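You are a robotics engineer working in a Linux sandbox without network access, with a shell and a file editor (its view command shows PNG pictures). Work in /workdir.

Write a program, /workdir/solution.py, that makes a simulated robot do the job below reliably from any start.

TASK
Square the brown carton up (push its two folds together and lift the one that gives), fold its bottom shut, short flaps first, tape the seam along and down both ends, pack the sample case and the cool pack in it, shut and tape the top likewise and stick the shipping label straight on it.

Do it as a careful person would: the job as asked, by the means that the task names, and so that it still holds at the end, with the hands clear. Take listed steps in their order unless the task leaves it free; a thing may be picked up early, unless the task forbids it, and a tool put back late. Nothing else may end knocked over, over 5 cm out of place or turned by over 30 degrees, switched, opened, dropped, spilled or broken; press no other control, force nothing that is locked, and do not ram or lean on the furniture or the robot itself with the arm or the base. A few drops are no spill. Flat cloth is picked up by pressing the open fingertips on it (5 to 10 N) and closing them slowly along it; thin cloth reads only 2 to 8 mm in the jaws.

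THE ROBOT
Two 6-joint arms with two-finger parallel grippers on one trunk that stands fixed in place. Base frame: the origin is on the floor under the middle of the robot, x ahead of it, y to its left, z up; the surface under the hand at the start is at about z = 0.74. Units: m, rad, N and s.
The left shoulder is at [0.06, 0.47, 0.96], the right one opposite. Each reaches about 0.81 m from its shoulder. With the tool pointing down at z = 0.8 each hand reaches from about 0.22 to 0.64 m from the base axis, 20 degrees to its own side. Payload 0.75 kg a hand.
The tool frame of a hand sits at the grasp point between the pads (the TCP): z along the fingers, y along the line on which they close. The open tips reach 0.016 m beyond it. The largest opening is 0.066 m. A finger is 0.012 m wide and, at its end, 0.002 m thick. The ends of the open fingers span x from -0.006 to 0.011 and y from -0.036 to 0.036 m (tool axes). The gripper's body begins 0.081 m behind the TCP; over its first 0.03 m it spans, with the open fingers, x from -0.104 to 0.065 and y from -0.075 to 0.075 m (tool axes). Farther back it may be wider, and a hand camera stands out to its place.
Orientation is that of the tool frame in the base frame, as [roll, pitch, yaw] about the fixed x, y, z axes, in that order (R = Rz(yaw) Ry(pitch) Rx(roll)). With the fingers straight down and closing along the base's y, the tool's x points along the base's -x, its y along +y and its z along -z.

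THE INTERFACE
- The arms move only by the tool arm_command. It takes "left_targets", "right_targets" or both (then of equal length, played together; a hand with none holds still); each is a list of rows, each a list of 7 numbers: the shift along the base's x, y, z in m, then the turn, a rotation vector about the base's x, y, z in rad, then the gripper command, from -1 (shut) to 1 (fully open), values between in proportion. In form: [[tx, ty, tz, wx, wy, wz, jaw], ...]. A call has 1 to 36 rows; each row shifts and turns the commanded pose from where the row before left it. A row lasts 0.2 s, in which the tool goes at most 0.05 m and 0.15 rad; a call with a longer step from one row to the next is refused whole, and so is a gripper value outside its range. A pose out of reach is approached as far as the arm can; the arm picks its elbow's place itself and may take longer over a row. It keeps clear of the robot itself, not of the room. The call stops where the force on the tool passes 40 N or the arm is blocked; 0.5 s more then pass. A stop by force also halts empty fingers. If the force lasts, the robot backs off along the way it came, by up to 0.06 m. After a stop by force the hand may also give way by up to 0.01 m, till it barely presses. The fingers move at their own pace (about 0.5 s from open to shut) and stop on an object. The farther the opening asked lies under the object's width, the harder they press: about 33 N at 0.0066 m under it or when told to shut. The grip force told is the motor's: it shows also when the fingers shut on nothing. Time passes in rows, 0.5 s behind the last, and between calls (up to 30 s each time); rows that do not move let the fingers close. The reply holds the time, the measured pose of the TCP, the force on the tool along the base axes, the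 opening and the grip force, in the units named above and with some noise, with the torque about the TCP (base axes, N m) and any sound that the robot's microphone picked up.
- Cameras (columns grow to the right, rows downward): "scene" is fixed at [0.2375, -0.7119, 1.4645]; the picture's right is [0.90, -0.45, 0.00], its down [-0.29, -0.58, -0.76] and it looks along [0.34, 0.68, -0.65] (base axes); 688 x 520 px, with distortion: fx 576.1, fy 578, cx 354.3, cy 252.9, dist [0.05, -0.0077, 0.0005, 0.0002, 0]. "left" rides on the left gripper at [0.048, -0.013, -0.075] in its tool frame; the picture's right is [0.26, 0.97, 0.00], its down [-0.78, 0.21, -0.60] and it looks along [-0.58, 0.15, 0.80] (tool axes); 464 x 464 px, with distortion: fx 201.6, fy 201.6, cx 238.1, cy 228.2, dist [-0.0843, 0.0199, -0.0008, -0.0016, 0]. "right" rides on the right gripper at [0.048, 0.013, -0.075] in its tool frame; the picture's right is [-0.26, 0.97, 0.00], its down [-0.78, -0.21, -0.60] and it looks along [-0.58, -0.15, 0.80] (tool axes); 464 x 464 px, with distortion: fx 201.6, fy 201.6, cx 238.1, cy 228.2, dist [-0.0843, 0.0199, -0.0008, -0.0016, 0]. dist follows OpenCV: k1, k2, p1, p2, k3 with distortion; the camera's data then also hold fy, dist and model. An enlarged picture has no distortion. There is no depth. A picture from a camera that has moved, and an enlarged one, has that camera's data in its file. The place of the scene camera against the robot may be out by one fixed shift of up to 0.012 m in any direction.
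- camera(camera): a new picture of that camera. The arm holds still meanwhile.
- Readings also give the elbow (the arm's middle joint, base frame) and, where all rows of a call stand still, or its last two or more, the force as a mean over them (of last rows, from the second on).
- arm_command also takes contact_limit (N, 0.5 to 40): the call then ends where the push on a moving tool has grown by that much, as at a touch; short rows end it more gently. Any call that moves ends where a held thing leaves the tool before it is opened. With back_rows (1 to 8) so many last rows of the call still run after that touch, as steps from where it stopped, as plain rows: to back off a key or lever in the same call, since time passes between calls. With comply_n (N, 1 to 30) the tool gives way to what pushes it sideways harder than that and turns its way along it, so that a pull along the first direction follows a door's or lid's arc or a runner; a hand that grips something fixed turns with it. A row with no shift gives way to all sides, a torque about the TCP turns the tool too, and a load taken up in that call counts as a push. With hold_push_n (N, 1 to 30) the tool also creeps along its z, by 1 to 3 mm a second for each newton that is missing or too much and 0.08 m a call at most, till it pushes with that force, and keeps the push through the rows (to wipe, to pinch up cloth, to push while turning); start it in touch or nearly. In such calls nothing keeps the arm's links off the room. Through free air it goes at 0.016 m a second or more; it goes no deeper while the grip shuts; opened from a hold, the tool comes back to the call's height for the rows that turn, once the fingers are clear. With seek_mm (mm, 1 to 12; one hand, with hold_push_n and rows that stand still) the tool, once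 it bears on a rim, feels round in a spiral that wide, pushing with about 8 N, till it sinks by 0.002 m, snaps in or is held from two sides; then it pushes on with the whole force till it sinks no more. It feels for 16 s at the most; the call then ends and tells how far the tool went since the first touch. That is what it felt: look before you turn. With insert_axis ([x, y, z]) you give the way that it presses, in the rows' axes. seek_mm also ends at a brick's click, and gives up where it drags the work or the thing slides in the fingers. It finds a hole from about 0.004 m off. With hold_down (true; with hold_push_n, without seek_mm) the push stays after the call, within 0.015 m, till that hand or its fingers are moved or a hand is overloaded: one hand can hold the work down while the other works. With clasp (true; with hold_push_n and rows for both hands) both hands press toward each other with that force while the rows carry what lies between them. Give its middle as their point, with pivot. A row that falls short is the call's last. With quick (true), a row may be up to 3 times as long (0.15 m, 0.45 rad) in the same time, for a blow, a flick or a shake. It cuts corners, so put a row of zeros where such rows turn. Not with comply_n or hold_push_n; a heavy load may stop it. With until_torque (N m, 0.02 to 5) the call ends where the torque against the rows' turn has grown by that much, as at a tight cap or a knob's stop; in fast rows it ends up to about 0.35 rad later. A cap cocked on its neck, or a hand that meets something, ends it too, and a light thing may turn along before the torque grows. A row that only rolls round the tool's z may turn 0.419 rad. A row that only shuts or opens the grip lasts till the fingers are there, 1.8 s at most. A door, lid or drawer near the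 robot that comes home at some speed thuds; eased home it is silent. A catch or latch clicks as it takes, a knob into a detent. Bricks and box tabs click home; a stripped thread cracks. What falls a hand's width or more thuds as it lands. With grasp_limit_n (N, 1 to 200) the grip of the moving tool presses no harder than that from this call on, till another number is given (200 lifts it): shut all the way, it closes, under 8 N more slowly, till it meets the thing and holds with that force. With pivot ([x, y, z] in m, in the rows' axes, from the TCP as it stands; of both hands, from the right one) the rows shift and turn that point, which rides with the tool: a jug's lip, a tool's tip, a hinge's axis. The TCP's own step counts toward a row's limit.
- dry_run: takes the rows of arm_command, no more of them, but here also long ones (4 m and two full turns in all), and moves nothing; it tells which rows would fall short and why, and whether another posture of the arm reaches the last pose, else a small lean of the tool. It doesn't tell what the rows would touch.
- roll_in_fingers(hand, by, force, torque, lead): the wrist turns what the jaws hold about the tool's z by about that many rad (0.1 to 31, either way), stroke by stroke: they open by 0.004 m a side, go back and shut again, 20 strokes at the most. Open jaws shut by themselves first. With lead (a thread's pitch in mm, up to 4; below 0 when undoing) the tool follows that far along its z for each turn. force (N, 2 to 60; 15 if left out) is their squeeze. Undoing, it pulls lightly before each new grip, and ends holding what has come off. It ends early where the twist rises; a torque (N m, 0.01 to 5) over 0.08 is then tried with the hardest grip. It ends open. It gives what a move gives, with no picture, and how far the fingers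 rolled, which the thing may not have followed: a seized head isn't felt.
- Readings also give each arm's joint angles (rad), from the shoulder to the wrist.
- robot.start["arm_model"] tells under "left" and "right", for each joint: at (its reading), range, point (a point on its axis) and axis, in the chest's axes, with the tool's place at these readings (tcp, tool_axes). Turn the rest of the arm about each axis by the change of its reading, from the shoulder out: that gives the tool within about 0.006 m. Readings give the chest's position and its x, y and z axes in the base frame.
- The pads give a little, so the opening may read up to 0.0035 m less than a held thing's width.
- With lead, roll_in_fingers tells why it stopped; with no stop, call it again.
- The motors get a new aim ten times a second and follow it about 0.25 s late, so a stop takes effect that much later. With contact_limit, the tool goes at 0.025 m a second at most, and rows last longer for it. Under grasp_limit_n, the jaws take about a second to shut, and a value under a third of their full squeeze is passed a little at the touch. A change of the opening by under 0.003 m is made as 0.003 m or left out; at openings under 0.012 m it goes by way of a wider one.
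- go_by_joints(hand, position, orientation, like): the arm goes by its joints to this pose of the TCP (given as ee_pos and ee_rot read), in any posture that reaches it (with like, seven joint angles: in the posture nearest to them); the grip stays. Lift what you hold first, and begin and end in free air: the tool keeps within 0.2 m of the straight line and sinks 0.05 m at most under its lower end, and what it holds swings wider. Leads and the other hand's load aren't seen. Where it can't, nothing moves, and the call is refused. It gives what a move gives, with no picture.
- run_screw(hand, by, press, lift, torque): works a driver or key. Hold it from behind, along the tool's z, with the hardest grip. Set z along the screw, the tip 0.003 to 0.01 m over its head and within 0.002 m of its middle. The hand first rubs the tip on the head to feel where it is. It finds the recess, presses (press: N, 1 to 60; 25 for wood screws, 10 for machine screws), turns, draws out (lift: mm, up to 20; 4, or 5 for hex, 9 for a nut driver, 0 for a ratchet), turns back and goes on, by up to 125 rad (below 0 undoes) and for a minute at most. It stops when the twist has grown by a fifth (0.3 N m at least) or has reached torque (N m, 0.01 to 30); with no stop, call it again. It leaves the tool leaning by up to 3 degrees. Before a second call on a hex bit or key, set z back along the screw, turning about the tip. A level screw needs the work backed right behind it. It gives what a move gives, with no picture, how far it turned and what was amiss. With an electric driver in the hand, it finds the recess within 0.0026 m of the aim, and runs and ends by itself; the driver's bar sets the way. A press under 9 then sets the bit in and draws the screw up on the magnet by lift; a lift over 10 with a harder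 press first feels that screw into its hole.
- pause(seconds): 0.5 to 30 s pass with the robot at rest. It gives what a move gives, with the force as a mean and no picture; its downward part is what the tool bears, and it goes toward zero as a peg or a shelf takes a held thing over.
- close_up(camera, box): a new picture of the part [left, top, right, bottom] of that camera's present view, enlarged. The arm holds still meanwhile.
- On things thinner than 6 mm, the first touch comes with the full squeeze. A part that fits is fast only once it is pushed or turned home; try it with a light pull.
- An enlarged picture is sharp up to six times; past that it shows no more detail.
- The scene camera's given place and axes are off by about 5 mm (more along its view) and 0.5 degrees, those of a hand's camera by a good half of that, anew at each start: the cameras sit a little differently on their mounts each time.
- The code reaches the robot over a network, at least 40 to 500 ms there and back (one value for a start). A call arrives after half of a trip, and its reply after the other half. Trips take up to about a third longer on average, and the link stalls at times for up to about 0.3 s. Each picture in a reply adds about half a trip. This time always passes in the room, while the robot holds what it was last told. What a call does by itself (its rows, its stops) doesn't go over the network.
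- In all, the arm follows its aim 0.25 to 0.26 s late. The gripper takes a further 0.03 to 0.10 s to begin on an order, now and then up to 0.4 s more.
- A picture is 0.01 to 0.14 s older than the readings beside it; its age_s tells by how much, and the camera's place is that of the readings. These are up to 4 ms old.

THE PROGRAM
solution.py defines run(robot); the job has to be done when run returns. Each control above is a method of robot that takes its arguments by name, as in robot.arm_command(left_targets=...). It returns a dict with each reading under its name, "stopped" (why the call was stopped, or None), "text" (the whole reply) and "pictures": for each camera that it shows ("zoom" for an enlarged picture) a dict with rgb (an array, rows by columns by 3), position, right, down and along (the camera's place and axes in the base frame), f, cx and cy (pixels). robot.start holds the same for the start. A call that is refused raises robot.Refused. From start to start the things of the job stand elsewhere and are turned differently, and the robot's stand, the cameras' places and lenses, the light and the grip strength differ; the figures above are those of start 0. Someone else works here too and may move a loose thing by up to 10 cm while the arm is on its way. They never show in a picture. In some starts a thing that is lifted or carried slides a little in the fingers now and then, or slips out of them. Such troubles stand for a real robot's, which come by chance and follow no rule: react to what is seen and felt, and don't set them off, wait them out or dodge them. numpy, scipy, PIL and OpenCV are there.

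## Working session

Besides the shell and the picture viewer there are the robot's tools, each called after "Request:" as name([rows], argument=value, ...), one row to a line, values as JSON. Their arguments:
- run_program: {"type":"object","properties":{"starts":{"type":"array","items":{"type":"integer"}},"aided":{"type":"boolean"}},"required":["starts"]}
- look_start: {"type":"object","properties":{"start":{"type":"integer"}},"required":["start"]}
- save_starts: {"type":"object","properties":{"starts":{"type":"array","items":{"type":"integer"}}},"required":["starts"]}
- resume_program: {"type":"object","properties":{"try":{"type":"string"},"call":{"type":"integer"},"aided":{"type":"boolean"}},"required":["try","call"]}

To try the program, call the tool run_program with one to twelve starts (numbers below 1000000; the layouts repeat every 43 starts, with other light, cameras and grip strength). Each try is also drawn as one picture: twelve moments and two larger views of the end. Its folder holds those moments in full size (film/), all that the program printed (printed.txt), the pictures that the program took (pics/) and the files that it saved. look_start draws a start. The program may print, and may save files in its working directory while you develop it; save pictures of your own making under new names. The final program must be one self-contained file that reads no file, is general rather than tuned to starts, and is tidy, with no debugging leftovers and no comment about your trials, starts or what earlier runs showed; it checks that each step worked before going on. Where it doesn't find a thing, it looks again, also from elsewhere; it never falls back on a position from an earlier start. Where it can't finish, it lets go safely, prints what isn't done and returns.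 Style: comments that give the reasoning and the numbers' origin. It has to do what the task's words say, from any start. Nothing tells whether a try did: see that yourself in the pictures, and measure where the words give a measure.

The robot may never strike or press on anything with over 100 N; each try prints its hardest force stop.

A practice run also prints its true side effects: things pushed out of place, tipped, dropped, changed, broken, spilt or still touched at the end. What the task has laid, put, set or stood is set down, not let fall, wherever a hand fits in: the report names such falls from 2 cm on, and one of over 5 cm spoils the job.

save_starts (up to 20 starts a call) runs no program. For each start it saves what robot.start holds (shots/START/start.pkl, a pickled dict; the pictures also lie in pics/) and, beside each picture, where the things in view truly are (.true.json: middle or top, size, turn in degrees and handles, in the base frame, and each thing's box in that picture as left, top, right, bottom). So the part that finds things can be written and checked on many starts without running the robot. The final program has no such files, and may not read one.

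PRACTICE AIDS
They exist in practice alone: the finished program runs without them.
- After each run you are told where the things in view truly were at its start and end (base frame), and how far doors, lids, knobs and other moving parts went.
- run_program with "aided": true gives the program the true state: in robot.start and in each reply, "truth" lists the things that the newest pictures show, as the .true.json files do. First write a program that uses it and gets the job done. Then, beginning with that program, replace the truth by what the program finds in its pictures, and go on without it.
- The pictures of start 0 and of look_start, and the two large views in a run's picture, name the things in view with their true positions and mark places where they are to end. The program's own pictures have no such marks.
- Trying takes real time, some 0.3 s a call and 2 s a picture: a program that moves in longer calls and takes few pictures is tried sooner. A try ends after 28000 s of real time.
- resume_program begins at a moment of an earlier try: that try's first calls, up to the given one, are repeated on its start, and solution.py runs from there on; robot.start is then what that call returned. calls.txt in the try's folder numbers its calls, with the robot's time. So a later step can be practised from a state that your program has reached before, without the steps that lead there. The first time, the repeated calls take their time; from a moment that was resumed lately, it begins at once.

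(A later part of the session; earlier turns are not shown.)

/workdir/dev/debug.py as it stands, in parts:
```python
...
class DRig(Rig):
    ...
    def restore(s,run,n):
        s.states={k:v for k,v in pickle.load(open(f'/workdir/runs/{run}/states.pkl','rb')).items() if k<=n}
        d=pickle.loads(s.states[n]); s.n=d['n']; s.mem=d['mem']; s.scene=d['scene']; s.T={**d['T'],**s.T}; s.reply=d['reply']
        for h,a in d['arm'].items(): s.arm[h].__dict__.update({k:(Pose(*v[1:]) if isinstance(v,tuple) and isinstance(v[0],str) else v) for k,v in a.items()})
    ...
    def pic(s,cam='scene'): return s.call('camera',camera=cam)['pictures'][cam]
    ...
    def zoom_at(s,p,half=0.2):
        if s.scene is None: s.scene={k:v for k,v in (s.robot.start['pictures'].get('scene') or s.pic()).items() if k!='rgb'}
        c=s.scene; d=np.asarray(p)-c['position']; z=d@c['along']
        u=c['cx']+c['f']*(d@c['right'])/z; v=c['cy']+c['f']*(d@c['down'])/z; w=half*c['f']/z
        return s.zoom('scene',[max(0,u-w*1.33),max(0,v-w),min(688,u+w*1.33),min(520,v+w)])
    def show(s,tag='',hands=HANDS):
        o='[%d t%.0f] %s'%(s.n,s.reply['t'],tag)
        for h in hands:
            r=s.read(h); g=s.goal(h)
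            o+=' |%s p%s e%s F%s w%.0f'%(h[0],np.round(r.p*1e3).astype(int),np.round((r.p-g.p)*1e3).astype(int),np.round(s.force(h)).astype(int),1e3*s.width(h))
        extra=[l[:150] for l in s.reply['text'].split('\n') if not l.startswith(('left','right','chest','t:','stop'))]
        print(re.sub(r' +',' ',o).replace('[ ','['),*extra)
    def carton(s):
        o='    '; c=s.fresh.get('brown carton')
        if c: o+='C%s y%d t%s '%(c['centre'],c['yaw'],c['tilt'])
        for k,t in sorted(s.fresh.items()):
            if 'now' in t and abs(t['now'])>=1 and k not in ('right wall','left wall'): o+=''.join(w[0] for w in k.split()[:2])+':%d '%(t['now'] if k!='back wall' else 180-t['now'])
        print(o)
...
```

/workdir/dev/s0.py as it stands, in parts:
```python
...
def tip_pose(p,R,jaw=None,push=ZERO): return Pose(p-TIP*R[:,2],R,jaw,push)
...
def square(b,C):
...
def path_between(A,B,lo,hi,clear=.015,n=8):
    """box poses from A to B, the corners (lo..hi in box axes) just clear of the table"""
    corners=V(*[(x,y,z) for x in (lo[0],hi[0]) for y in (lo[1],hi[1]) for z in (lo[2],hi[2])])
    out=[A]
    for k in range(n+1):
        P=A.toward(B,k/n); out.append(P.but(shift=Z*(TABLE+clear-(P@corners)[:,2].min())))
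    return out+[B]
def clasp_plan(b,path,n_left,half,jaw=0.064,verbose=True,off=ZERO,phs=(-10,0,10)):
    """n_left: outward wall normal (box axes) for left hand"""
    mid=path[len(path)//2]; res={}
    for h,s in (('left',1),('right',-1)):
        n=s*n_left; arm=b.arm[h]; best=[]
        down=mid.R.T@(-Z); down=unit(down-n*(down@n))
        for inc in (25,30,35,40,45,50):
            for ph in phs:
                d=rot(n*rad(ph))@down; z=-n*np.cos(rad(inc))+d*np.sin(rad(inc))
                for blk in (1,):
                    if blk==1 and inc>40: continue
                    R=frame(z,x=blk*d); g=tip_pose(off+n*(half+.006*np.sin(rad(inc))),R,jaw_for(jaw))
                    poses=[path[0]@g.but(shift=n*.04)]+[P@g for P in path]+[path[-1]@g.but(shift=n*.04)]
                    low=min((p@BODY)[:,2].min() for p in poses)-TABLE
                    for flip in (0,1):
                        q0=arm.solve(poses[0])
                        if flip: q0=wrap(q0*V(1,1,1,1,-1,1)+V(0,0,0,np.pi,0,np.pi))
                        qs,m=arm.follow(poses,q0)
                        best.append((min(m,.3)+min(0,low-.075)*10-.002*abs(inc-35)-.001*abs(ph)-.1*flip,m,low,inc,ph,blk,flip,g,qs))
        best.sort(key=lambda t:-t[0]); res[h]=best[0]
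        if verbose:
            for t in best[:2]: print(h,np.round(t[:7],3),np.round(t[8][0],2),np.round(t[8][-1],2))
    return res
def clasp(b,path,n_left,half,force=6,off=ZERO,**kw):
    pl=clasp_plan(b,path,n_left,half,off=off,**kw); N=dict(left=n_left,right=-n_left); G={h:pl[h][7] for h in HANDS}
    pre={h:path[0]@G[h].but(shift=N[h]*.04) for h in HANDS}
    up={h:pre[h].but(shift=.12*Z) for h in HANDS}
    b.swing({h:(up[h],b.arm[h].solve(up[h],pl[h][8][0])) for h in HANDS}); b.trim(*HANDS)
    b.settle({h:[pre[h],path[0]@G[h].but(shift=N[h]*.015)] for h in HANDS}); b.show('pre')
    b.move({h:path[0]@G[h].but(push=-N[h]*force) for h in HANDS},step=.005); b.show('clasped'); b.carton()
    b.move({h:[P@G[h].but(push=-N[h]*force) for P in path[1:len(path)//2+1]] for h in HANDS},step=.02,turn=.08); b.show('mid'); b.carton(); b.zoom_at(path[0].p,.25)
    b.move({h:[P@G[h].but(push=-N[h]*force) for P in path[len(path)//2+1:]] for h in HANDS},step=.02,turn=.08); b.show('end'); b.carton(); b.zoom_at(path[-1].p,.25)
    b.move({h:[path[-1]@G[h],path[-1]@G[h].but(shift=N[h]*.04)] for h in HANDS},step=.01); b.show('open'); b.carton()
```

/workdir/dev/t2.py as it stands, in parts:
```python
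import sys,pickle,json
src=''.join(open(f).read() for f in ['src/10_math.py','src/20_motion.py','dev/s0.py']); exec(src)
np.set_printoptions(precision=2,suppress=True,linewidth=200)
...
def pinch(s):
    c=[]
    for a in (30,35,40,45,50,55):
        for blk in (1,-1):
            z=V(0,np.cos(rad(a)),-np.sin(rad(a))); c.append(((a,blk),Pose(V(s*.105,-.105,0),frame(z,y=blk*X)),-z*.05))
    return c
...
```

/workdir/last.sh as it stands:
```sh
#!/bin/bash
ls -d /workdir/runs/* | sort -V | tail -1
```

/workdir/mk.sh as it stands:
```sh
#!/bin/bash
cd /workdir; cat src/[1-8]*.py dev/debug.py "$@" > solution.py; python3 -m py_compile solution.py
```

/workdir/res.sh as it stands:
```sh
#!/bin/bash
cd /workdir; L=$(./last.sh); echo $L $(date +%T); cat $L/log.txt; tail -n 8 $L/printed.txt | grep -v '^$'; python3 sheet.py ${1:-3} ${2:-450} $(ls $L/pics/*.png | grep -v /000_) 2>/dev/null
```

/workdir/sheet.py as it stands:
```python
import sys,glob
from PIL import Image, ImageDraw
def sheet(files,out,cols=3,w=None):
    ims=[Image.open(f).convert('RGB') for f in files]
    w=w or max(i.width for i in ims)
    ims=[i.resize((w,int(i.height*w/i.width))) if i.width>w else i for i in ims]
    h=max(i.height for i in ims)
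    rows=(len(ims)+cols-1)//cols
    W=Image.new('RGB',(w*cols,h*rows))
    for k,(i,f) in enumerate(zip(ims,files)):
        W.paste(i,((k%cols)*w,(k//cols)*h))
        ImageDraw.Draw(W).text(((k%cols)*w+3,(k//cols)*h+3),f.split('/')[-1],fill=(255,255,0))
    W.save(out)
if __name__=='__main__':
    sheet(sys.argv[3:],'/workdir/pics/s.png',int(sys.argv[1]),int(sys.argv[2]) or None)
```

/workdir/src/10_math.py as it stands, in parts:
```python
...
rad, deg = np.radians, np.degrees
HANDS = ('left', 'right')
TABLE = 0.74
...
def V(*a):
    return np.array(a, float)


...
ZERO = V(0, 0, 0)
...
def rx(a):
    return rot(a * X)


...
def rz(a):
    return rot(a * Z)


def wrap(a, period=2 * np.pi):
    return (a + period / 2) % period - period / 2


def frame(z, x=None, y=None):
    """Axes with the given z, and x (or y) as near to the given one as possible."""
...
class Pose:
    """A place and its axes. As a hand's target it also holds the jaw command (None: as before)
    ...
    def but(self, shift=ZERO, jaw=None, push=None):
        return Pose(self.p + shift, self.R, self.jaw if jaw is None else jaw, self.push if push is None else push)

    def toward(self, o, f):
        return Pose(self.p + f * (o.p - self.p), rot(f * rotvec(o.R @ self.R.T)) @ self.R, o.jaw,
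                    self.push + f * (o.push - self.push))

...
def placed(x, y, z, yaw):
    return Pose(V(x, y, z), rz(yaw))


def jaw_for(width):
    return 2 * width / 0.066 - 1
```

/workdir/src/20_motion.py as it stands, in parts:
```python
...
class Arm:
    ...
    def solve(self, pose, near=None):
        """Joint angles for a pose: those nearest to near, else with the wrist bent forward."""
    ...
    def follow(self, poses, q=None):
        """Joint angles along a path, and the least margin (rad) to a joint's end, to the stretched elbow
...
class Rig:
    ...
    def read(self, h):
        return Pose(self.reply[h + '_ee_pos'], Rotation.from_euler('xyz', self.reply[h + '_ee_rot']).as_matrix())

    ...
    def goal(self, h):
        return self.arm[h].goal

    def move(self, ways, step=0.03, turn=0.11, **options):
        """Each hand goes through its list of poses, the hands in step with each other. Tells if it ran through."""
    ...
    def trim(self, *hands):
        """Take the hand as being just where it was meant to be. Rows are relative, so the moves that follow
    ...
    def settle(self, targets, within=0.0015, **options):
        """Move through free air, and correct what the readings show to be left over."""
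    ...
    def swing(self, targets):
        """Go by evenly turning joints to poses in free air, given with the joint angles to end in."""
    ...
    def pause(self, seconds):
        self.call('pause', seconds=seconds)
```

View /workdir/pics/s.png

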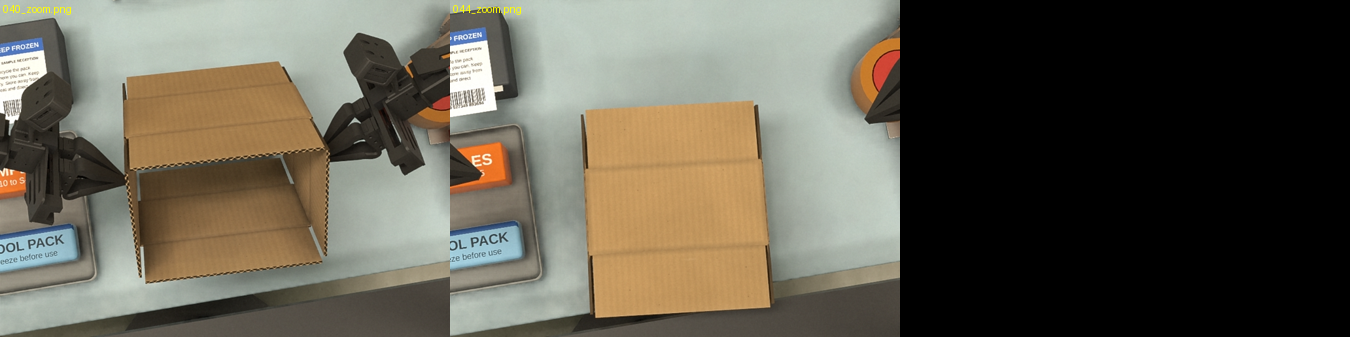

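```bash
cd /workdir
python3 - <<'EOF'
s=open('dev/s0.py').read()
s=s.replace("jaw=0.064,verbose=True,off=ZERO,phs=(-10,0,10)","jaw=0.0,verbose=True,off=ZERO,phs=(-30,-20,-10,0,10,20,30)").replace("for blk in (1,):","for blk in (1,-1):").replace("for inc in (25,30,35,40,45,50):","for inc in (25,30,35,40):")
s=s.replace("step=.02,turn=.08","step=.012,turn=.07")
open('dev/s0.py','w').write(s)
EOF
cat > dev/e10.py <<'EOF'
def main(b):
    b.restore('023_start24',20)
    A=Pose(V(.37,-.134,.816),rz(rad(-90)))
    Bp=Pose(V(.39,-.03,TABLE+.1245),rz(rad(-90))@rx(rad(-90)))
    e=V(.109,.1245,.076)
    clasp(b,path_between(A,Bp,-e,e),-X,.109,off=V(0,-.025,.005))
    b.move({h:b.goal(h).but(shift=V(0,.05*b.arm[h].side,.15)) for h in HANDS}); b.carton(); b.zoom_at(Bp.p,.25)
    for k,t in b.fresh.items(): 
        if k in ('brown carton','inside','left wall','right wall'): print(k,{a:v for a,v in t.items() if a in('centre','yaw','tilt','pivot','top')})
EOF
./mk.sh dev/s0.py dev/e10.py
```

```text
(no output)
```

Request:
resume_program(try="023_start24", call=20, aided=true)

```text
start 24: the program ran to its end; ended at 72 s after 12 calls; force stops 0; side effects: none; picture: runs/032_start24/film.png
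truly, at the start (base frame, m): brown carton middle [0.367, -0.028, 0.742], turned -90.0 degrees; sample case middle [0.414, 0.22, 0.771], turned -90.0 degrees; brown carton inside top [0.322, -0.028, 0.816], turned -90.0 degrees; cool pack middle [0.31, 0.22, 0.761], turned -90.0 degrees; shipping label middle [0.536, 0.19, 0.815], turned -90.0 degrees; brown carton left wall middle [0.367, 0.005, 0.748], turned to 2.0 degrees (shut 90.0, open 0.0); brown carton left bottom flap middle [0.283, 0.005, 0.748], turned to 0.0 degrees (shut 90.0, open 0.0); brown carton front bottom flap middle [0.279, -0.028, 0.742], turned to 0.0 degrees (shut 90.0, open 0.0); brown carton back wall middle [0.367, -0.173, 0.751], turned to 178.0 degrees (shut 90.0, open 0.0); brown carton left top flap middle [0.451, 0.005, 0.748], turned to 0.0 degrees (shut 90.0, open 0.0); brown carton back bottom flap middle [0.279, -0.173, 0.751], turned to 0.0 degrees (shut 90.0, open 0.0); brown carton front top flap middle [0.455, -0.028, 0.742], turned to 0.0 degrees (shut 90.0, open 0.0); brown carton back top flap middle [0.455, -0.173, 0.751], turned to 0.0 degrees (shut 90.0, open 0.0); cold goods tray middle [0.362, 0.22, 0.748], turned -90.0 degrees; label feeder middle [0.562, 0.19, 0.777], turned -90.0 degrees; red tape gun middle [0.407, -0.4, 0.769], turned 0.0 degrees
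truly, at the end (base frame, m): brown carton middle [0.314, -0.022, 0.864], turned -92.0 degrees; sample case middle [0.414, 0.22, 0.771], turned -90.0 degrees; brown carton inside top [0.388, -0.024, 0.909], turned -92.0 degrees; cool pack middle [0.31, 0.22, 0.761], turned -90.0 degrees; shipping label middle [0.536, 0.19, 0.815], turned -90.0 degrees; brown carton left bottom flap middle [0.392, 0.081, 0.948], turned to -0.0 degrees (shut 90.0, open 0.0); brown carton right bottom flap middle [0.385, -0.133, 0.948], turned to -0.0 degrees (shut 90.0, open 0.0); brown carton right wall middle [0.385, -0.133, 0.864], turned to 88.9 degrees (shut 90.0, open 0.0); brown carton left wall middle [0.392, 0.081, 0.864], turned to 88.9 degrees (shut 90.0, open 0.0); brown carton back bottom flap middle [0.463, -0.029, 0.952], turned to 0.0 degrees (shut 90.0, open 0.0); brown carton front bottom flap middle [0.314, -0.022, 0.952], turned to 0.1 degrees (shut 90.0, open 0.0); brown carton right top flap middle [0.385, -0.133, 0.78], turned to -0.0 degrees (shut 90.0, open 0.0); brown carton back wall middle [0.463, -0.029, 0.864], turned to 91.1 degrees (shut 90.0, open 0.0); brown carton left top flap middle [0.392, 0.081, 0.78], turned to -0.0 degrees (shut 90.0, open 0.0); cold goods tray middle [0.362, 0.22, 0.748], turned -90.0 degrees; label feeder middle [0.562, 0.19, 0.777], turned -90.0 degrees
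truly, parts that move: brown carton left wall turns from 90 (shut) to 0 (open) degrees: 2 at the start, 2 to 91.7 on the way, 88.9 at the end; brown carton left bottom flap turns from 90 (shut) to 0 (open) degrees: 0 at the start, 0 to 0 on the way, -0 at the end; brown carton front bottom flap turns from 90 (shut) to 0 (open) degrees: 0 at the start, 0 to 0.1 on the way, 0.1 at the end; brown carton back wall turns from 90 (shut) to 0 (open) degrees: 178 at the start, 88.3 to 178 on the way, 91.1 at the end; brown carton left top flap turns from 90 (shut) to 0 (open) degrees: 0 at the start, 0 to 0 on the way, -0 at the end; brown carton back bottom flap turns from 90 (shut) to 0 (open) degrees: 0 at the start, 0 to 0 on the way, 0 at the end; brown carton front top flap turns from 90 (shut) to 0 (open) degrees: 0 at the start, 0 to 0.2 on the way, 0.2 at the end; brown carton back top flap turns from 90 (shut) to 0 (open) degrees: 0 at the start, 0 to 0.6 on the way, 0.6 at the end
```

```bash
cd /workdir && ./res.sh
```

```text
/workdir/runs/032_start24 07:38:02
left [ 0.162  0.202  0.077 40.    30.     1.     0.   ] [ 0.85  0.51  1.99  1.99  0.43 -2.7 ] [ 0.37  0.86  1.37  1.25  1.71 -0.91]
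left [ 0.114  0.214  0.068 35.    30.     1.     0.   ] [ 0.83  0.53  2.01  2.11  0.55 -2.84] [ 0.36  0.82  1.47  1.3   1.65 -0.97]
right [  0.088   0.377   0.058  40.    -30.     -1.      0.   ] [0.07 0.27 2.49 1.53 0.85 0.16] [0.25 0.81 1.48 1.16 1.77 2.14]
right [  0.069   0.254   0.069  40.    -10.      1.      1.   ] [ 0.09  0.3   2.64 -1.16 -0.92 -0.52] [ 0.27  0.67  1.59 -2.07 -1.58  1.9 ]
[24 t60] pre |l p[343 6 830] e[1 0 -1] F[-2 2 1] w0 |r p[339 -274 830] e[-4 0 -1] F[2 1 -3] w0
[25 t61] clasped |l p[345 -9 833] e[3 0 2] F[-4 14 5] w0 |r p[341 -263 831] e[-1 -4 0] F[-7 -12 6] w0
    bw:91 
[26 t64] mid |l p[372 43 926] e[1 0 -1] F[-5 10 1] w0 |r p[370 -207 926] e[-1 0 -1] F[-6 -9 0] w0
    bw:89 
[28 t68] end |l p[408 95 895] e[3 0 2] F[-6 10 2] w0 |r p[403 -153 897] e[-2 2 5] F[-5 -9 5] w0
    C[0.314, -0.022, 0.867] y-92 t90 bw:89 
[30 t70] open |l p[402 136 888] e[-2 1 -4] F[7 -3 -4] w0 |r p[402 -196 888] e[-3 -1 -4] F[6 2 -4] w0
    C[0.314, -0.022, 0.864] y-92 t90 bw:88 
    C[0.314, -0.022, 0.864] y-92 t90 bw:88 
brown carton {'centre': [0.314, -0.022, 0.864], 'yaw': -92.0, 'tilt': 90}
inside {'top': [0.388, -0.024, 0.909], 'yaw': -92.0}
right wall {'centre': [0.385, -0.133, 0.864], 'pivot': [0.313, -0.127, 0.864]}
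left wall {'centre': [0.392, 0.081, 0.864], 'pivot': [0.464, 0.076, 0.864]}
```

View /workdir/pics/s.png

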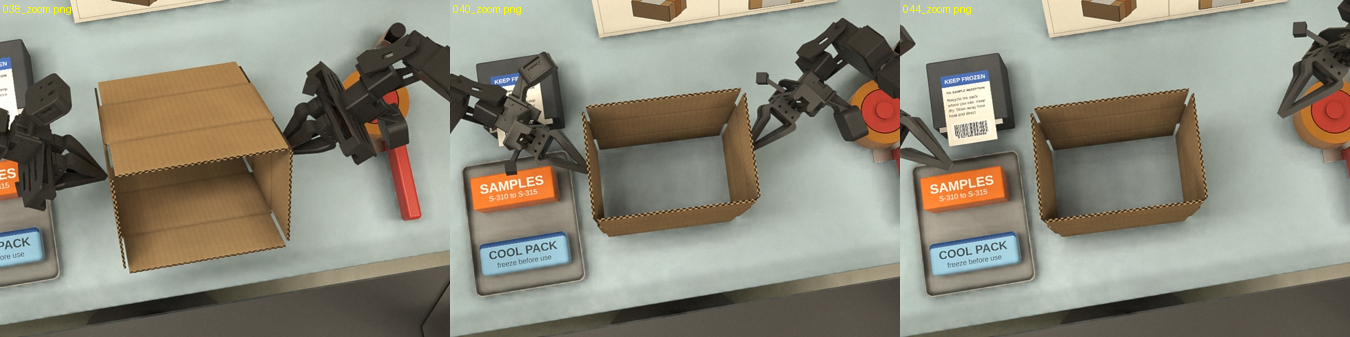

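```bash
cd /workdir && cat >> dev/s0.py <<'EOF'
def upright(b,top=None):
    l,r=[V(*b.T[k+' wall']['centre']) for k in HANDS]; d=r-l; c=(l+r)/2
    return placed(c[0],c[1],c[2]+.0505,np.arctan2(d[1],d[0]))
def go2(b,ways):
    t={}
    for h,w in ways.items():
        a=b.arm[h]; c=[]
        for flip in (0,1):
            q0=a.solve(w[0])
            if flip: q0=wrap(q0*V(1,1,1,1,-1,1)+V(0,0,0,np.pi,0,np.pi))
            qs,m=a.follow(w,q0); c.append((min(m,.25)-.05*(q0[4]*a.q[4]<0),m,qs))
        _,m,qs=max(c,key=lambda t:t[0]); print(h,'margin %.2f'%m,np.round(qs[0],2),np.round(qs[-1],2)); t[h]=(w[0],qs[0])
    b.swing(t); b.trim(*ways)
EOF
cat > dev/e11.py <<'EOF'
def main(b):
    b.restore('032_start24',32)
    K=upright(b); print(K.p,deg(K.yaw)); N=dict(left=-X,right=X)
    def F(h,phi,t,f=0,gap=0,r=.042):
        n=N[h]; phi,t=rad(phi),rad(t); along=-n*np.sin(phi)+Z*np.cos(phi); out=n*np.cos(phi)+Z*np.sin(phi)
        R=frame(-n*np.sin(t)-Z*np.cos(t),x=-Z)
        p=n*.107-.004*Z+r*along+out*(.002+gap+.006*abs(R[:,0]@out))
        return K@tip_pose(p,R,-1,-out*f)
    seq=[(10,48,1),(30,45,1),(50,42,2),(70,38,2),(90,35,3)]
    go2(b,{h:[F(h,0,50,0,.04).but(shift=.08*Z),F(h,0,50,0,.015)]+[F(h,*s) for s in seq]+[F(h,130,30)] for h in HANDS})
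    b.settle({h:F(h,0,50,0,.015) for h in HANDS}); b.show('pre')
    for s in seq+[(110,32,3),(125,30,4),(135,30,5)]:
        b.move({h:F(h,*s) for h in HANDS},step=.008); b.show(str(s)); b.carton()
    b.zoom_at(K.p,.2); b.pic('left')
    b.pause(2)
    b.move({h:[F(h,110,32),F(h,90,35),F(h,70,38),F(h,50,42,0,.04)] for h in HANDS},step=.01); b.show('off'); b.carton()
    b.zoom_at(K.p,.2); b.pause(10); b.carton()
EOF
./mk.sh dev/s0.py dev/e11.py; tail -n 3 runs/032_start24/calls.txt
```

```text
30 70.1 s arm_command
31 71.9 s arm_command
32 72.0 s close_up
```

Request:
resume_program(try="032_start24", call=32, aided=true)

```text
start 24: the program ran to its end; ended at 109 s after 19 calls; force stops 0; side effects: none; picture: runs/033_start24/film.png
truly, at the start (base frame, m): brown carton middle [0.367, -0.028, 0.742], turned -90.0 degrees; sample case middle [0.414, 0.22, 0.771], turned -90.0 degrees; brown carton inside top [0.322, -0.028, 0.816], turned -90.0 degrees; cool pack middle [0.31, 0.22, 0.761], turned -90.0 degrees; shipping label middle [0.536, 0.19, 0.815], turned -90.0 degrees; brown carton left wall middle [0.367, 0.005, 0.748], turned to 2.0 degrees (shut 90.0, open 0.0); brown carton left bottom flap middle [0.283, 0.005, 0.748], turned to 0.0 degrees (shut 90.0, open 0.0); brown carton front bottom flap middle [0.279, -0.028, 0.742], turned to 0.0 degrees (shut 90.0, open 0.0); brown carton back wall middle [0.367, -0.173, 0.751], turned to 178.0 degrees (shut 90.0, open 0.0); brown carton left top flap middle [0.451, 0.005, 0.748], turned to 0.0 degrees (shut 90.0, open 0.0); brown carton back bottom flap middle [0.279, -0.173, 0.751], turned to 0.0 degrees (shut 90.0, open 0.0); brown carton front top flap middle [0.455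, -0.028, 0.742], turned to 0.0 degrees (shut 90.0, open 0.0); brown carton back top flap middle [0.455, -0.173, 0.751], turned to 0.0 degrees (shut 90.0, open 0.0); cold goods tray middle [0.362, 0.22, 0.748], turned -90.0 degrees; label feeder middle [0.562, 0.19, 0.777], turned -90.0 degrees; red tape gun middle [0.407, -0.4, 0.769], turned 0.0 degrees
truly, at the end (base frame, m): brown carton middle [0.316, -0.019, 0.864], turned -92.0 degrees; sample case middle [0.414, 0.22, 0.771], turned -90.0 degrees; brown carton inside top [0.39, -0.021, 0.909], turned -92.0 degrees; cool pack middle [0.31, 0.22, 0.761], turned -90.0 degrees; shipping label middle [0.536, 0.19, 0.815], turned -90.0 degrees; brown carton left bottom flap middle [0.391, 0.049, 0.925], turned to 67.8 degrees (shut 90.0, open 0.0); brown carton right bottom flap middle [0.389, -0.094, 0.917], turned to 80.0 degrees (shut 90.0, open 0.0); brown carton right wall middle [0.387, -0.131, 0.864], turned to 87.5 degrees (shut 90.0, open 0.0); brown carton left wall middle [0.393, 0.083, 0.864], turned to 87.5 degrees (shut 90.0, open 0.0); brown carton front bottom flap middle [0.316, -0.019, 0.952], turned to 1.2 degrees (shut 90.0, open 0.0); brown carton back bottom flap middle [0.464, -0.029, 0.952], turned to -0.5 degrees (shut 90.0, open 0.0); brown carton back wall middle [0.464, -0.029, 0.864], turned to 92.5 degrees (shut 90.0, open 0.0); brown carton right top flap middle [0.386, -0.131, 0.78], turned to -0.0 degrees (shut 90.0, open 0.0); brown carton left top flap middle [0.393, 0.083, 0.78], turned to -0.0 degrees (shut 90.0, open 0.0); brown carton front top flap middle [0.317, -0.019, 0.776], turned to 2.0 degrees (shut 90.0, open 0.0); brown carton back top flap middle [0.463, -0.029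, 0.776], turned to 0.8 degrees (shut 90.0, open 0.0)
truly, parts that move: brown carton left wall turns from 90 (shut) to 0 (open) degrees: 2 at the start, 2 to 91.7 on the way, 87.5 at the end; brown carton left bottom flap turns from 90 (shut) to 0 (open) degrees: 0 at the start, 0 to 113.4 on the way, 67.8 at the end; brown carton front bottom flap turns from 90 (shut) to 0 (open) degrees: 0 at the start, 0 to 4 on the way, 1.2 at the end; brown carton back wall turns from 90 (shut) to 0 (open) degrees: 178 at the start, 88.3 to 178 on the way, 92.5 at the end; brown carton left top flap turns from 90 (shut) to 0 (open) degrees: 0 at the start, 0 to 0 on the way, -0 at the end; brown carton back bottom flap turns from 90 (shut) to 0 (open) degrees: 0 at the start, -0.5 to 0 on the way, -0.5 at the end; brown carton front top flap turns from 90 (shut) to 0 (open) degrees: 0 at the start, -0.2 to 3.6 on the way, 2 at the end; brown carton back top flap turns from 90 (shut) to 0 (open) degrees: 0 at the start, 0 to 4.2 on the way, 0.8 at the end
```

```bash
cd /workdir && ./res.sh
```

```text
/workdir/runs/033_start24 07:40:01
[ 0.3885 -0.026   0.9145] -91.87349301359993
left margin 0.68 [ 0.48  0.12  1.73  0.91  1.06 -1.5 ] [ 0.76  0.47  1.53  0.52  0.85 -1.13]
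right margin 0.63 [ 0.38 -0.01  1.89  0.93  1.07 -1.55] [ 0.69  0.34  1.74  0.56  0.78 -1.2 ]
[37 t84] pre |l p[393 114 961] e[0 0 -1] F[0 -1 2] w0 |r p[383 -168 961] e[-1 -2 -2] F[-2 0 -3] w0
[38 t86] (10, 48, 1) |l p[395 92 963] e[2 1 0] F[-4 5 1] w0 |r p[384 -146 966] e[0 -3 2] F[-5 -6 0] w0
    C[0.316, -0.021, 0.864] y-92 t90 bt:1 bw:88 lb:5 rb:4 
[39 t87] (30, 45, 1) |l p[398 81 962] e[6 6 2] F[-5 8 3] w0 |r p[389 -132 964] e[4 -6 4] F[-5 -8 4] w0
    C[0.32, -0.019, 0.864] y-92 t90 bt:4 bw:87 lb:19 rb:21 
[40 t88] (50, 42, 2) |l p[395 63 954] e[3 2 3] F[-3 6 5] w0 |r p[388 -116 956] e[2 -4 5] F[-2 -6 5] w0
    C[0.318, -0.019, 0.864] y-92 t90 bt:2 bw:87 ft:1 lb:42 rb:43 
[41 t89] (70, 38, 2) |l p[395 55 946] e[4 2 5] F[-5 5 6] w0 |r p[388 -107 947] e[3 -3 6] F[-3 -5 6] w0
    C[0.318, -0.019, 0.864] y-92 t90 bt:2 bw:87 ft:1 lb:58 rb:63 
[42 t90] (90, 35, 3) |l p[392 48 932] e[1 0 3] F[-3 3 5] w0 |r p[386 -102 931] e[0 -2 2] F[-3 -4 6] w0
    C[0.315, -0.019, 0.864] y-92 t90 bw:87 ft:3 lb:83 rb:94 
[43 t91] (110, 32, 3) |l p[390 49 918] e[0 2 2] F[-3 2 4] w0 |r p[386 -99 919] e[0 1 3] F[-3 -1 4] w0
    C[0.315, -0.019, 0.864] y-92 t90 bw:87 ft:3 lb:106 rb:114 
[44 t92] (125, 30, 4) |l p[394 52 917] e[3 1 10] F[-4 4 14] w0 |r p[386 -103 906] e[0 -1 -1] F[-3 -1 2] w0
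    C[0.316, -0.019, 0.864] y-92 t90 bw:87 fb:1 ft:2 lb:109 rb:134 
[45 t93] (135, 30, 5) |l p[397 53 916] e[5 -1 16] F[3 -3 24] w0 |r p[386 -105 903] e[0 1 3] F[3 6 9] w0
    C[0.316, -0.019, 0.864] y-92 t90 bw:87 fb:3 ft:2 lb:112 rb:139 
[49 t98] off |l p[393 87 979] e[1 1 -3] F[5 -4 0] w0 |r p[384 -141 983] e[-1 -2 1] F[5 3 -1] w0
    C[0.316, -0.019, 0.864] y-92 t90 bw:87 fb:1 ft:2 lb:67 rb:80 
    C[0.316, -0.019, 0.864] y-92 t90 bw:87 fb:1 ft:2 lb:67 rb:80 
```

View /workdir/pics/s.png

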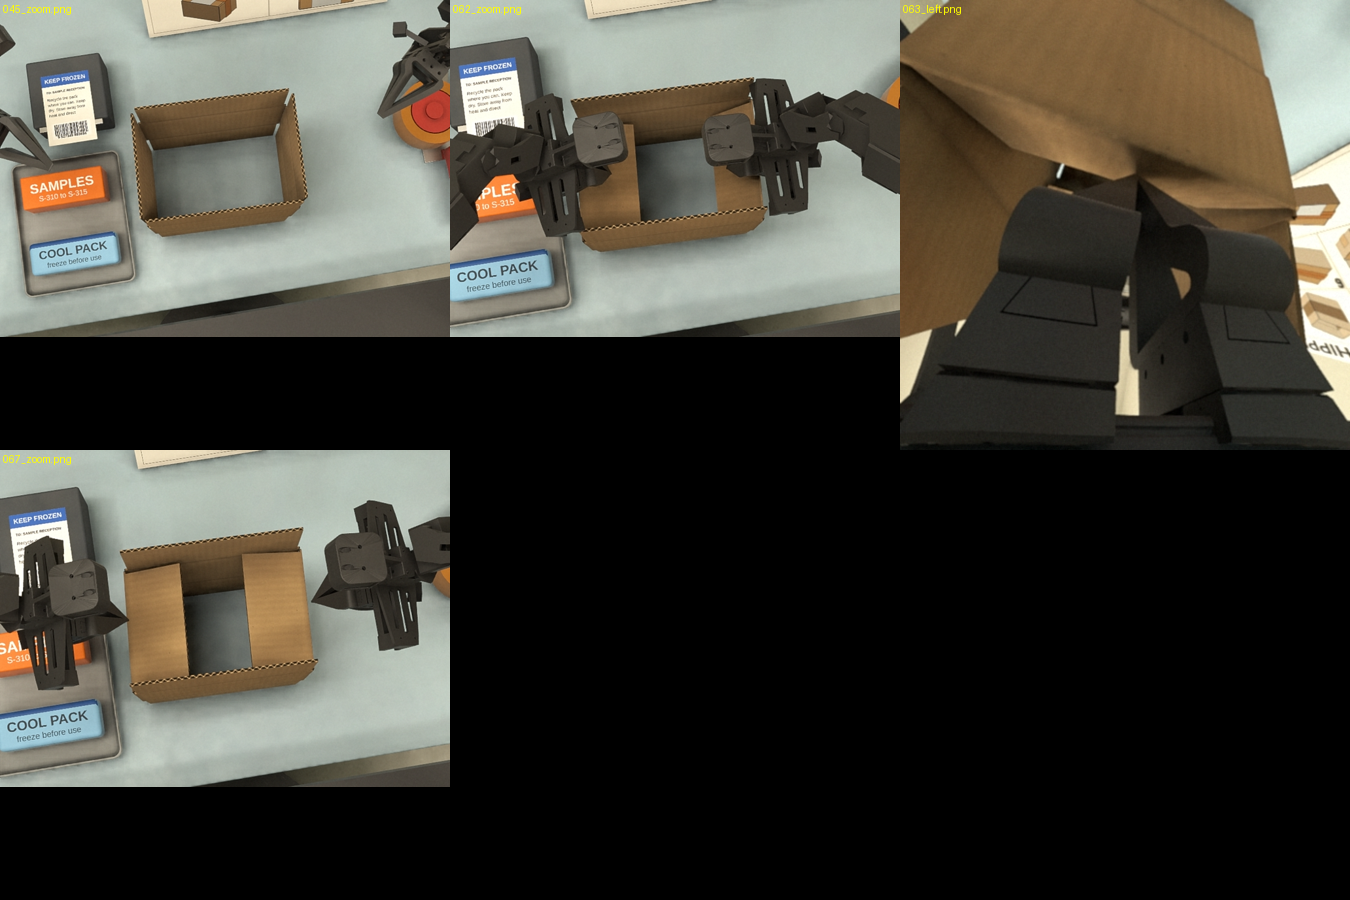

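```bash
cd /workdir
cat > dev/e12.py <<'EOF'
def main(b):
    b.restore('033_start24',51)
    K=upright(b); K2=placed(.39,-.05,K.p[2],0)
    b.move({h:b.goal(h).but(shift=V(0,.1*b.arm[h].side,.1)) for h in HANDS})
    b.move(dict(left=b.goal('left').but(shift=V(-.05,.12,0))))
    g=Pose(V(0,-.0745,.04),frame(-Z,y=Y),jaw_for(.03))
    way=[K@g.but(shift=.07*Z),K@g]+[(K.toward(K2,f)@g).but(shift=.02*Z) for f in (0,.25,.5,.75,1)]
    go2(b,dict(right=way)); b.settle(dict(right=way[:2])); b.show('at')
    b.move(dict(right=[way[1].but(jaw=-1)]*3),grasp_limit_n=15); b.show('grip'); b.carton()
    b.move(dict(right=way[2].but(jaw=-1)),step=.01); b.show('lift'); b.carton(); b.zoom_at(K.p,.25)
    b.move(dict(right=[w.but(jaw=-1) for w in way[3:]]),step=.015,turn=.1); b.show('turned'); b.carton()
    b.move(dict(right=(K2@g).but(jaw=-1)),step=.01); b.carton()
    b.move(dict(right=[K2@g,K2@g,K2@g.but(shift=.09*Z)])); b.show('off'); b.carton()
    K=upright(b); print(K.p,deg(K.yaw)); N=dict(left=Y,right=-Y)
    def F(h,phi,t,f=0,gap=0,r=.05):
        n=N[h]; phi,t=rad(phi),rad(t); along=-n*np.sin(phi)+Z*np.cos(phi); out=n*np.cos(phi)+Z*np.sin(phi)
        R=frame(-n*np.sin(t)-Z*np.cos(t),x=Z)
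        p=n*.0745+r*along+out*(.002+gap+.006*abs(R[:,0]@out))
        return K@tip_pose(p,R,-1,-out*f)
    seq=[(10,50,1),(20,48,2),(30,46,3),(50,43,3),(70,40,3),(90,38,4)]
    b.move(dict(right=b.goal('right').but(shift=V(0,-.1,.02))))
    go2(b,{h:[F(h,0,50,0,.04).but(shift=.08*Z),F(h,0,50,0,.015)]+[F(h,*s) for s in seq] for h in HANDS})
    b.settle({h:F(h,0,50,0,.015) for h in HANDS}); b.show('pre')
    for s in seq:
        b.move({h:F(h,*s) for h in HANDS},step=.008); b.show(str(s)); b.carton()
    b.zoom_at(K.p,.2)
    b.pause(3)
    b.move({h:[F(h,70,40),F(h,50,43),F(h,30,46,0,.04)] for h in HANDS},step=.01); b.show('off'); b.carton()
    b.zoom_at(K.p,.2)
EOF
./mk.sh dev/s0.py dev/e12.py; tail -n 1 runs/033_start24/calls.txt
```

```text
51 109.3 s pause
```

Request:
resume_program(try="033_start24", call=51, aided=true)

```text
start 24: the program ran to its end; ended at 163 s after 28 calls; force stops 2, the hardest at 40 N; side effects: shipper back bottom is still touched; shipper front bottom is still touched; picture: runs/034_start24/film.png
truly, at the start (base frame, m): brown carton middle [0.367, -0.028, 0.742], turned -90.0 degrees; sample case middle [0.414, 0.22, 0.771], turned -90.0 degrees; brown carton inside top [0.322, -0.028, 0.816], turned -90.0 degrees; cool pack middle [0.31, 0.22, 0.761], turned -90.0 degrees; shipping label middle [0.536, 0.19, 0.815], turned -90.0 degrees; brown carton left wall middle [0.367, 0.005, 0.748], turned to 2.0 degrees (shut 90.0, open 0.0); brown carton left bottom flap middle [0.283, 0.005, 0.748], turned to 0.0 degrees (shut 90.0, open 0.0); brown carton front bottom flap middle [0.279, -0.028, 0.742], turned to 0.0 degrees (shut 90.0, open 0.0); brown carton back wall middle [0.367, -0.173,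 0.751], turned to 178.0 degrees (shut 90.0, open 0.0); brown carton left top flap middle [0.451, 0.005, 0.748], turned to 0.0 degrees (shut 90.0, open 0.0); brown carton back bottom flap middle [0.279, -0.173, 0.751], turned to 0.0 degrees (shut 90.0, open 0.0); brown carton front top flap middle [0.455, -0.028, 0.742], turned to 0.0 degrees (shut 90.0, open 0.0); brown carton back top flap middle [0.455, -0.173, 0.751], turned to 0.0 degrees (shut 90.0, open 0.0); cold goods tray middle [0.362, 0.22, 0.748], turned -90.0 degrees; label feeder middle [0.562, 0.19, 0.777], turned -90.0 degrees; red tape gun middle [0.407, -0.4, 0.769], turned 0.0 degrees
truly, at the end (base frame, m): brown carton middle [0.425, -0.127, 0.864], turned -9.0 degrees; sample case middle [0.414, 0.22, 0.771], turned -90.0 degrees; brown carton inside top [0.437, -0.054, 0.909], turned -9.0 degrees; cool pack middle [0.31, 0.22, 0.761], turned -90.0 degrees; shipping label middle [0.536, 0.19, 0.815], turned -90.0 degrees; brown carton front bottom flap middle [0.426, -0.126, 0.952], turned to 2.5 degrees (shut 90.0, open 0.0); brown carton back bottom flap middle [0.453, 0.016, 0.953], turned to 3.9 degrees (shut 90.0, open 0.0); brown carton back wall middle [0.453, 0.019, 0.866], turned to 91.9 degrees (shut 90.0, open 0.0); brown carton left bottom flap middle [0.367, -0.044, 0.927], turned to 64.5 degrees (shut 90.0, open 0.0); brown carton right bottom flap middle [0.509, -0.064, 0.918], turned to 79.9 degrees (shut 90.0, open 0.0); brown carton left wall middle [0.334, -0.037, 0.865], turned to 88.1 degrees (shut 90.0, open 0.0); brown carton right wall middle [0.545, -0.071, 0.865], turned to 88.1 degrees (shut 90.0, open 0.0); brown carton front top flap middle [0.426, -0.126, 0.776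], turned to 0.6 degrees (shut 90.0, open 0.0); brown carton back top flap middle [0.453, 0.02, 0.778], turned to 0.1 degrees (shut 90.0, open 0.0); brown carton left top flap middle [0.334, -0.036, 0.781], turned to -0.0 degrees (shut 90.0, open 0.0); label feeder middle [0.562, 0.19, 0.777], turned -90.0 degrees
truly, parts that move: brown carton left wall turns from 90 (shut) to 0 (open) degrees: 2 at the start, 2 to 89.1 on the way, 88.1 at the end; brown carton left bottom flap turns from 90 (shut) to 0 (open) degrees: 0 at the start, 0 to 113.4 on the way, 64.5 at the end; brown carton front bottom flap turns from 90 (shut) to 0 (open) degrees: 0 at the start, -2.1 to 4.9 on the way, 2.5 at the end; brown carton back wall turns from 90 (shut) to 0 (open) degrees: 178 at the start, 90.9 to 178 on the way, 91.9 at the end; brown carton left top flap turns from 90 (shut) to 0 (open) degrees: 0 at the start, 0 to 0 on the way, -0 at the end; brown carton back bottom flap turns from 90 (shut) to 0 (open) degrees: 0 at the start, -0.5 to 9.2 on the way, 3.9 at the end; brown carton front top flap turns from 90 (shut) to 0 (open) degrees: 0 at the start, -0.2 to 3.6 on the way, 0.6 at the end; brown carton back top flap turns from 90 (shut) to 0 (open) degrees: 0 at the start, -1.2 to 4.2 on the way, 0.1 at the end
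```

```bash
cd /workdir && ./res.sh
```

```text
/workdir/runs/034_start24 07:42:35
right margin 0.34 [1.05 0.61 0.79 0.   1.75 2.65] [0.81 0.43 1.25 0.   1.46 0.81]
[58 t125] at |l p[339 311 1084] e[-3 4 2] F[1 1 0] w0 |r p[316 -23 954] e[0 -1 -1] F[5 9 1] w30
[59 t128] grip |l p[339 311 1084] e[-3 4 2] F[2 0 0] w0 |r p[315 -23 954] e[0 -1 0] F[5 7 0] w3
    C[0.317, -0.019, 0.864] y-91 t90 bw:87 ft:1 lb:64 rb:80 
[60 t129] lift |l p[339 311 1084] e[-3 4 2] F[2 1 1] w0 |r p[315 -24 975] e[-1 -2 1] F[0 0 -4] w3
    C[0.314, -0.02, 0.885] y-91 t92 bw:87 fb:-2 ft:1 lb:64 rb:80 
[62 t133] turned |l p[339 311 1084] e[-3 4 2] F[2 1 0] w0 |r p[389 -129 978] e[-1 -4 3] F[-5 -6 -2] w3
    C[0.382, -0.135, 0.888] y0 t94 bw:87 fb:-2 ft:1 lb:64 rb:80 
    C[0.384, -0.131, 0.868] y0 t91 bt:1 bw:87 ft:1 lb:64 rb:79 
[64 t136] off |l p[339 311 1084] e[-3 4 2] F[1 0 0] w0 |r p[389 -130 1046] e[-1 -5 2] F[-4 -4 -3] w30
    C[0.384, -0.133, 0.864] y1 t90 bt:1 bw:87 ft:1 lb:64 rb:79 
[ 0.386  -0.0585  0.9145] 0.8031592518102508
left margin 0.60 [0.65 0.17 1.61 0.85 0.94 1.86] [0.85 0.55 1.34 0.59 0.8  2.12]
right margin 0.66 [0.36 0.01 1.82 0.91 1.14 1.59] [0.66 0.31 1.74 0.75 0.81 1.76]
[69 t148] pre |l p[383 49 971] e[-2 0 -3] F[4 -3 0] w0 |r p[388 -165 979] e[1 1 4] F[0 0 -4] w0
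[70 t149] (10, 50, 1) |l p[392 30 977] e[7 5 2] F[-6 9 2] w0 |r p[391 -146 980] e[4 -5 5] F[-4 -7 0] w0
    C[0.387, -0.13, 0.864] y-3 t90 bb:8 bt:1 bw:89 fb:4 ft:1 lb:64 rb:79 
[71 t150] (20, 48, 2) |l p[403 29 977] e[18 14 3] F[-7 16 4] w0 |r p[401 -146 980] e[14 -14 7] F[-6 -15 5] w0
    C[0.397, -0.13, 0.864] y-3 t90 bb:8 bw:89 fb:4 ft:1 lb:64 rb:79 
[72 t151] (30, 46, 3) |l p[413 28 978] e[28 23 7] F[-6 24 8] w0 |r p[409 -146 981] e[23 -23 10] F[-8 -22 12] w0
    C[0.406, -0.13, 0.864] y-3 t90 bb:8 bw:89 fb:4 lb:64 rb:79 
[73 t152] (50, 43, 3) |l p[431 28 978] e[45 38 18] F[-10 31 16] w0 |r p[424 -145 982] e[37 -38 22] F[-12 -33 20] w0
    C[0.421, -0.129, 0.864] y-4 t90 bb:9 bt:1 bw:88 fb:4 lb:64 rb:79 
  STOP 74 stopped in row 2 (right hand): the force on the tool passed its limit at 40 N (the readings are from after the stop); the commanded pose is now the measured one
[74 t153] (70, 40, 3) |l p[437 29 977] e[0 0 0] F[4 -2 1] w0 |r p[428 -147 981] e[0 0 0] F[2 1 0] w0
    C[0.425, -0.129, 0.864] y-5 t90 bb:7 bw:88 fb:3 lb:65 rb:79 
  STOP 75 stopped in row 11 (left hand): the force on the tool passed its limit at 40 N (the readings are from after the stop); the commanded pose is now the measured one
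[75 t156] (90, 38, 4) |l p[452 29 972] e[0 0 0] F[4 -2 0] w0 |r p[428 -151 925] e[0 0 0] F[3 1 -2] w0
    C[0.43, -0.132, 0.864] y-8 t90 bb:4 bt:-1 bw:88 fb:1 ft:1 lb:64 rb:79 
  STOP 78 stopped in row 11 (left hand): the arm was blocked (hand on something outside); the commanded pose is now the measured one
[78 t163] off |l p[446 35 963] e[0 0 0] F[-5 6 -1] w0 |r p[418 -145 948] e[0 0 0] F[-4 -4 -1] w0
    C[0.425, -0.127, 0.864] y-9 t89 bb:4 bw:88 fb:2 lb:64 rb:79 
```

View /workdir/pics/s.png

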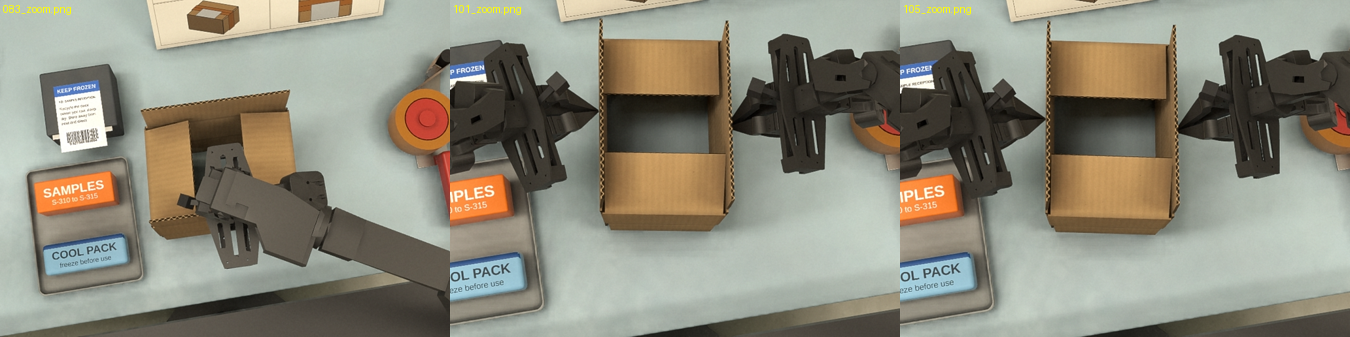

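```bash
cd /workdir
cat > dev/e11.py <<'EOF'
def main(b):
    b.restore('033_start24',37)
    K=upright(b); N=dict(left=-X,right=X)
    def F(h,phi,t,f=0,gap=0,r=.032):
        n=N[h]; phi,t=rad(phi),rad(t); along=-n*np.sin(phi)+Z*np.cos(phi); out=n*np.cos(phi)+Z*np.sin(phi)
        R=frame(-n*np.sin(t)-Z*np.cos(t),x=-Z)
        p=n*.107-.004*Z+r*along+out*(.002+gap+.006*abs(R[:,0]@out))
        return K@tip_pose(p,R,-1,-out*f)
    seq=[(10,48,3),(30,45,4),(50,42,4),(70,38,4),(90,35,4)]
    b.move({h:[F(h,*s) for s in seq] for h in HANDS},step=.008); b.carton()
    for phi,hold,f in ((115,0,4),(115,0,4),(115,10,4),(115,30,4),(135,0,6),(135,10,6)):
        b.move({h:[F(h,100,33,4),F(h,phi,31,f)] for h in HANDS},step=.008); b.show('%d hold %d'%(phi,hold)); b.carton()
        if hold: b.pause(hold); b.carton()
        b.move({h:[F(h,100,33),F(h,80,35,0,.01),F(h,70,35,0,.02)] for h in HANDS},step=.01); b.carton()
    b.pause(20); b.carton()
EOF
./mk.sh dev/s0.py dev/e11.py
```

```text
(no output)
```

Request:
resume_program(try="033_start24", call=37, aided=true)

```text
start 24: the program ran to its end; ended at 182 s after 17 calls; force stops 0; side effects: none; picture: runs/035_start24/film.png
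truly, at the start (base frame, m): brown carton middle [0.367, -0.028, 0.742], turned -90.0 degrees; sample case middle [0.414, 0.22, 0.771], turned -90.0 degrees; brown carton inside top [0.322, -0.028, 0.816], turned -90.0 degrees; cool pack middle [0.31, 0.22, 0.761], turned -90.0 degrees; shipping label middle [0.536, 0.19, 0.815], turned -90.0 degrees; brown carton left wall middle [0.367, 0.005, 0.748], turned to 2.0 degrees (shut 90.0, open 0.0); brown carton left bottom flap middle [0.283, 0.005, 0.748], turned to 0.0 degrees (shut 90.0, open 0.0); brown carton front bottom flap middle [0.279, -0.028, 0.742], turned to 0.0 degrees (shut 90.0, open 0.0); brown carton back wall middle [0.367, -0.173, 0.751], turned to 178.0 degrees (shut 90.0, open 0.0); brown carton left top flap middle [0.451, 0.005, 0.748], turned to 0.0 degrees (shut 90.0, open 0.0); brown carton back bottom flap middle [0.279, -0.173, 0.751], turned to 0.0 degrees (shut 90.0, open 0.0); brown carton front top flap middle [0.455, -0.028, 0.742], turned to 0.0 degrees (shut 90.0, open 0.0); brown carton back top flap middle [0.455, -0.173, 0.751], turned to 0.0 degrees (shut 90.0, open 0.0); cold goods tray middle [0.362, 0.22, 0.748], turned -90.0 degrees; label feeder middle [0.562, 0.19, 0.777], turned -90.0 degrees; red tape gun middle [0.407, -0.4, 0.769], turned 0.0 degrees
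truly, at the end (base frame, m): brown carton middle [0.319, -0.032, 0.864], turned -92.0 degrees; sample case middle [0.414, 0.22, 0.771], turned -90.0 degrees; brown carton inside top [0.393, -0.035, 0.909], turned -92.0 degrees; cool pack middle [0.31, 0.22, 0.761], turned -90.0 degrees; shipping label middle [0.536, 0.19, 0.815], turned -90.0 degrees; brown carton right bottom flap middle [0.39, -0.102, 0.914], turned to 84.8 degrees (shut 90.0, open 0.0); brown carton left bottom flap middle [0.397, 0.038, 0.915], turned to 83.8 degrees (shut 90.0, open 0.0); brown carton left wall middle [0.397, 0.075, 0.864], turned to 91.8 degrees (shut 90.0, open 0.0); brown carton right wall middle [0.39, -0.139, 0.864], turned to 91.8 degrees (shut 90.0, open 0.0); brown carton front bottom flap middle [0.319, -0.032, 0.952], turned to 0.1 degrees (shut 90.0, open 0.0); brown carton back bottom flap middle [0.468, -0.032, 0.952], turned to 0.0 degrees (shut 90.0, open 0.0); brown carton back wall middle [0.468, -0.032, 0.864], turned to 88.2 degrees (shut 90.0, open 0.0); brown carton left top flap middle [0.397, 0.075, 0.78], turned to -0.0 degrees (shut 90.0, open 0.0); brown carton right top flap middle [0.39, -0.139, 0.78], turned to -0.0 degrees (shut 90.0, open 0.0); brown carton front top flap middle [0.319, -0.032, 0.776], turned to -0.1 degrees (shut 90.0, open 0.0); brown carton back top flap middle [0.466, -0.032, 0.776], turned to 2.0 degrees (shut 90.0, open 0.0)
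truly, parts that move: brown carton left wall turns from 90 (shut) to 0 (open) degrees: 2 at the start, 2 to 91.9 on the way, 91.8 at the end; brown carton left bottom flap turns from 90 (shut) to 0 (open) degrees: 0 at the start, 0 to 138.8 on the way, 83.8 at the end; brown carton front bottom flap turns from 90 (shut) to 0 (open) degrees: 0 at the start, 0 to 0.1 on the way, 0.1 at the end; brown carton back wall turns from 90 (shut) to 0 (open) degrees: 178 at the start, 88.1 to 178 on the way, 88.2 at the end; brown carton left top flap turns from 90 (shut) to 0 (open) degrees: 0 at the start, 0 to 0 on the way, -0 at the end; brown carton back bottom flap turns from 90 (shut) to 0 (open) degrees: 0 at the start, 0 to 0 on the way, 0 at the end; brown carton front top flap turns from 90 (shut) to 0 (open) degrees: 0 at the start, -0.8 to 2 on the way, -0.1 at the end; brown carton back top flap turns from 90 (shut) to 0 (open) degrees: 0 at the start, 0 to 3.2 on the way, 2 at the end
```

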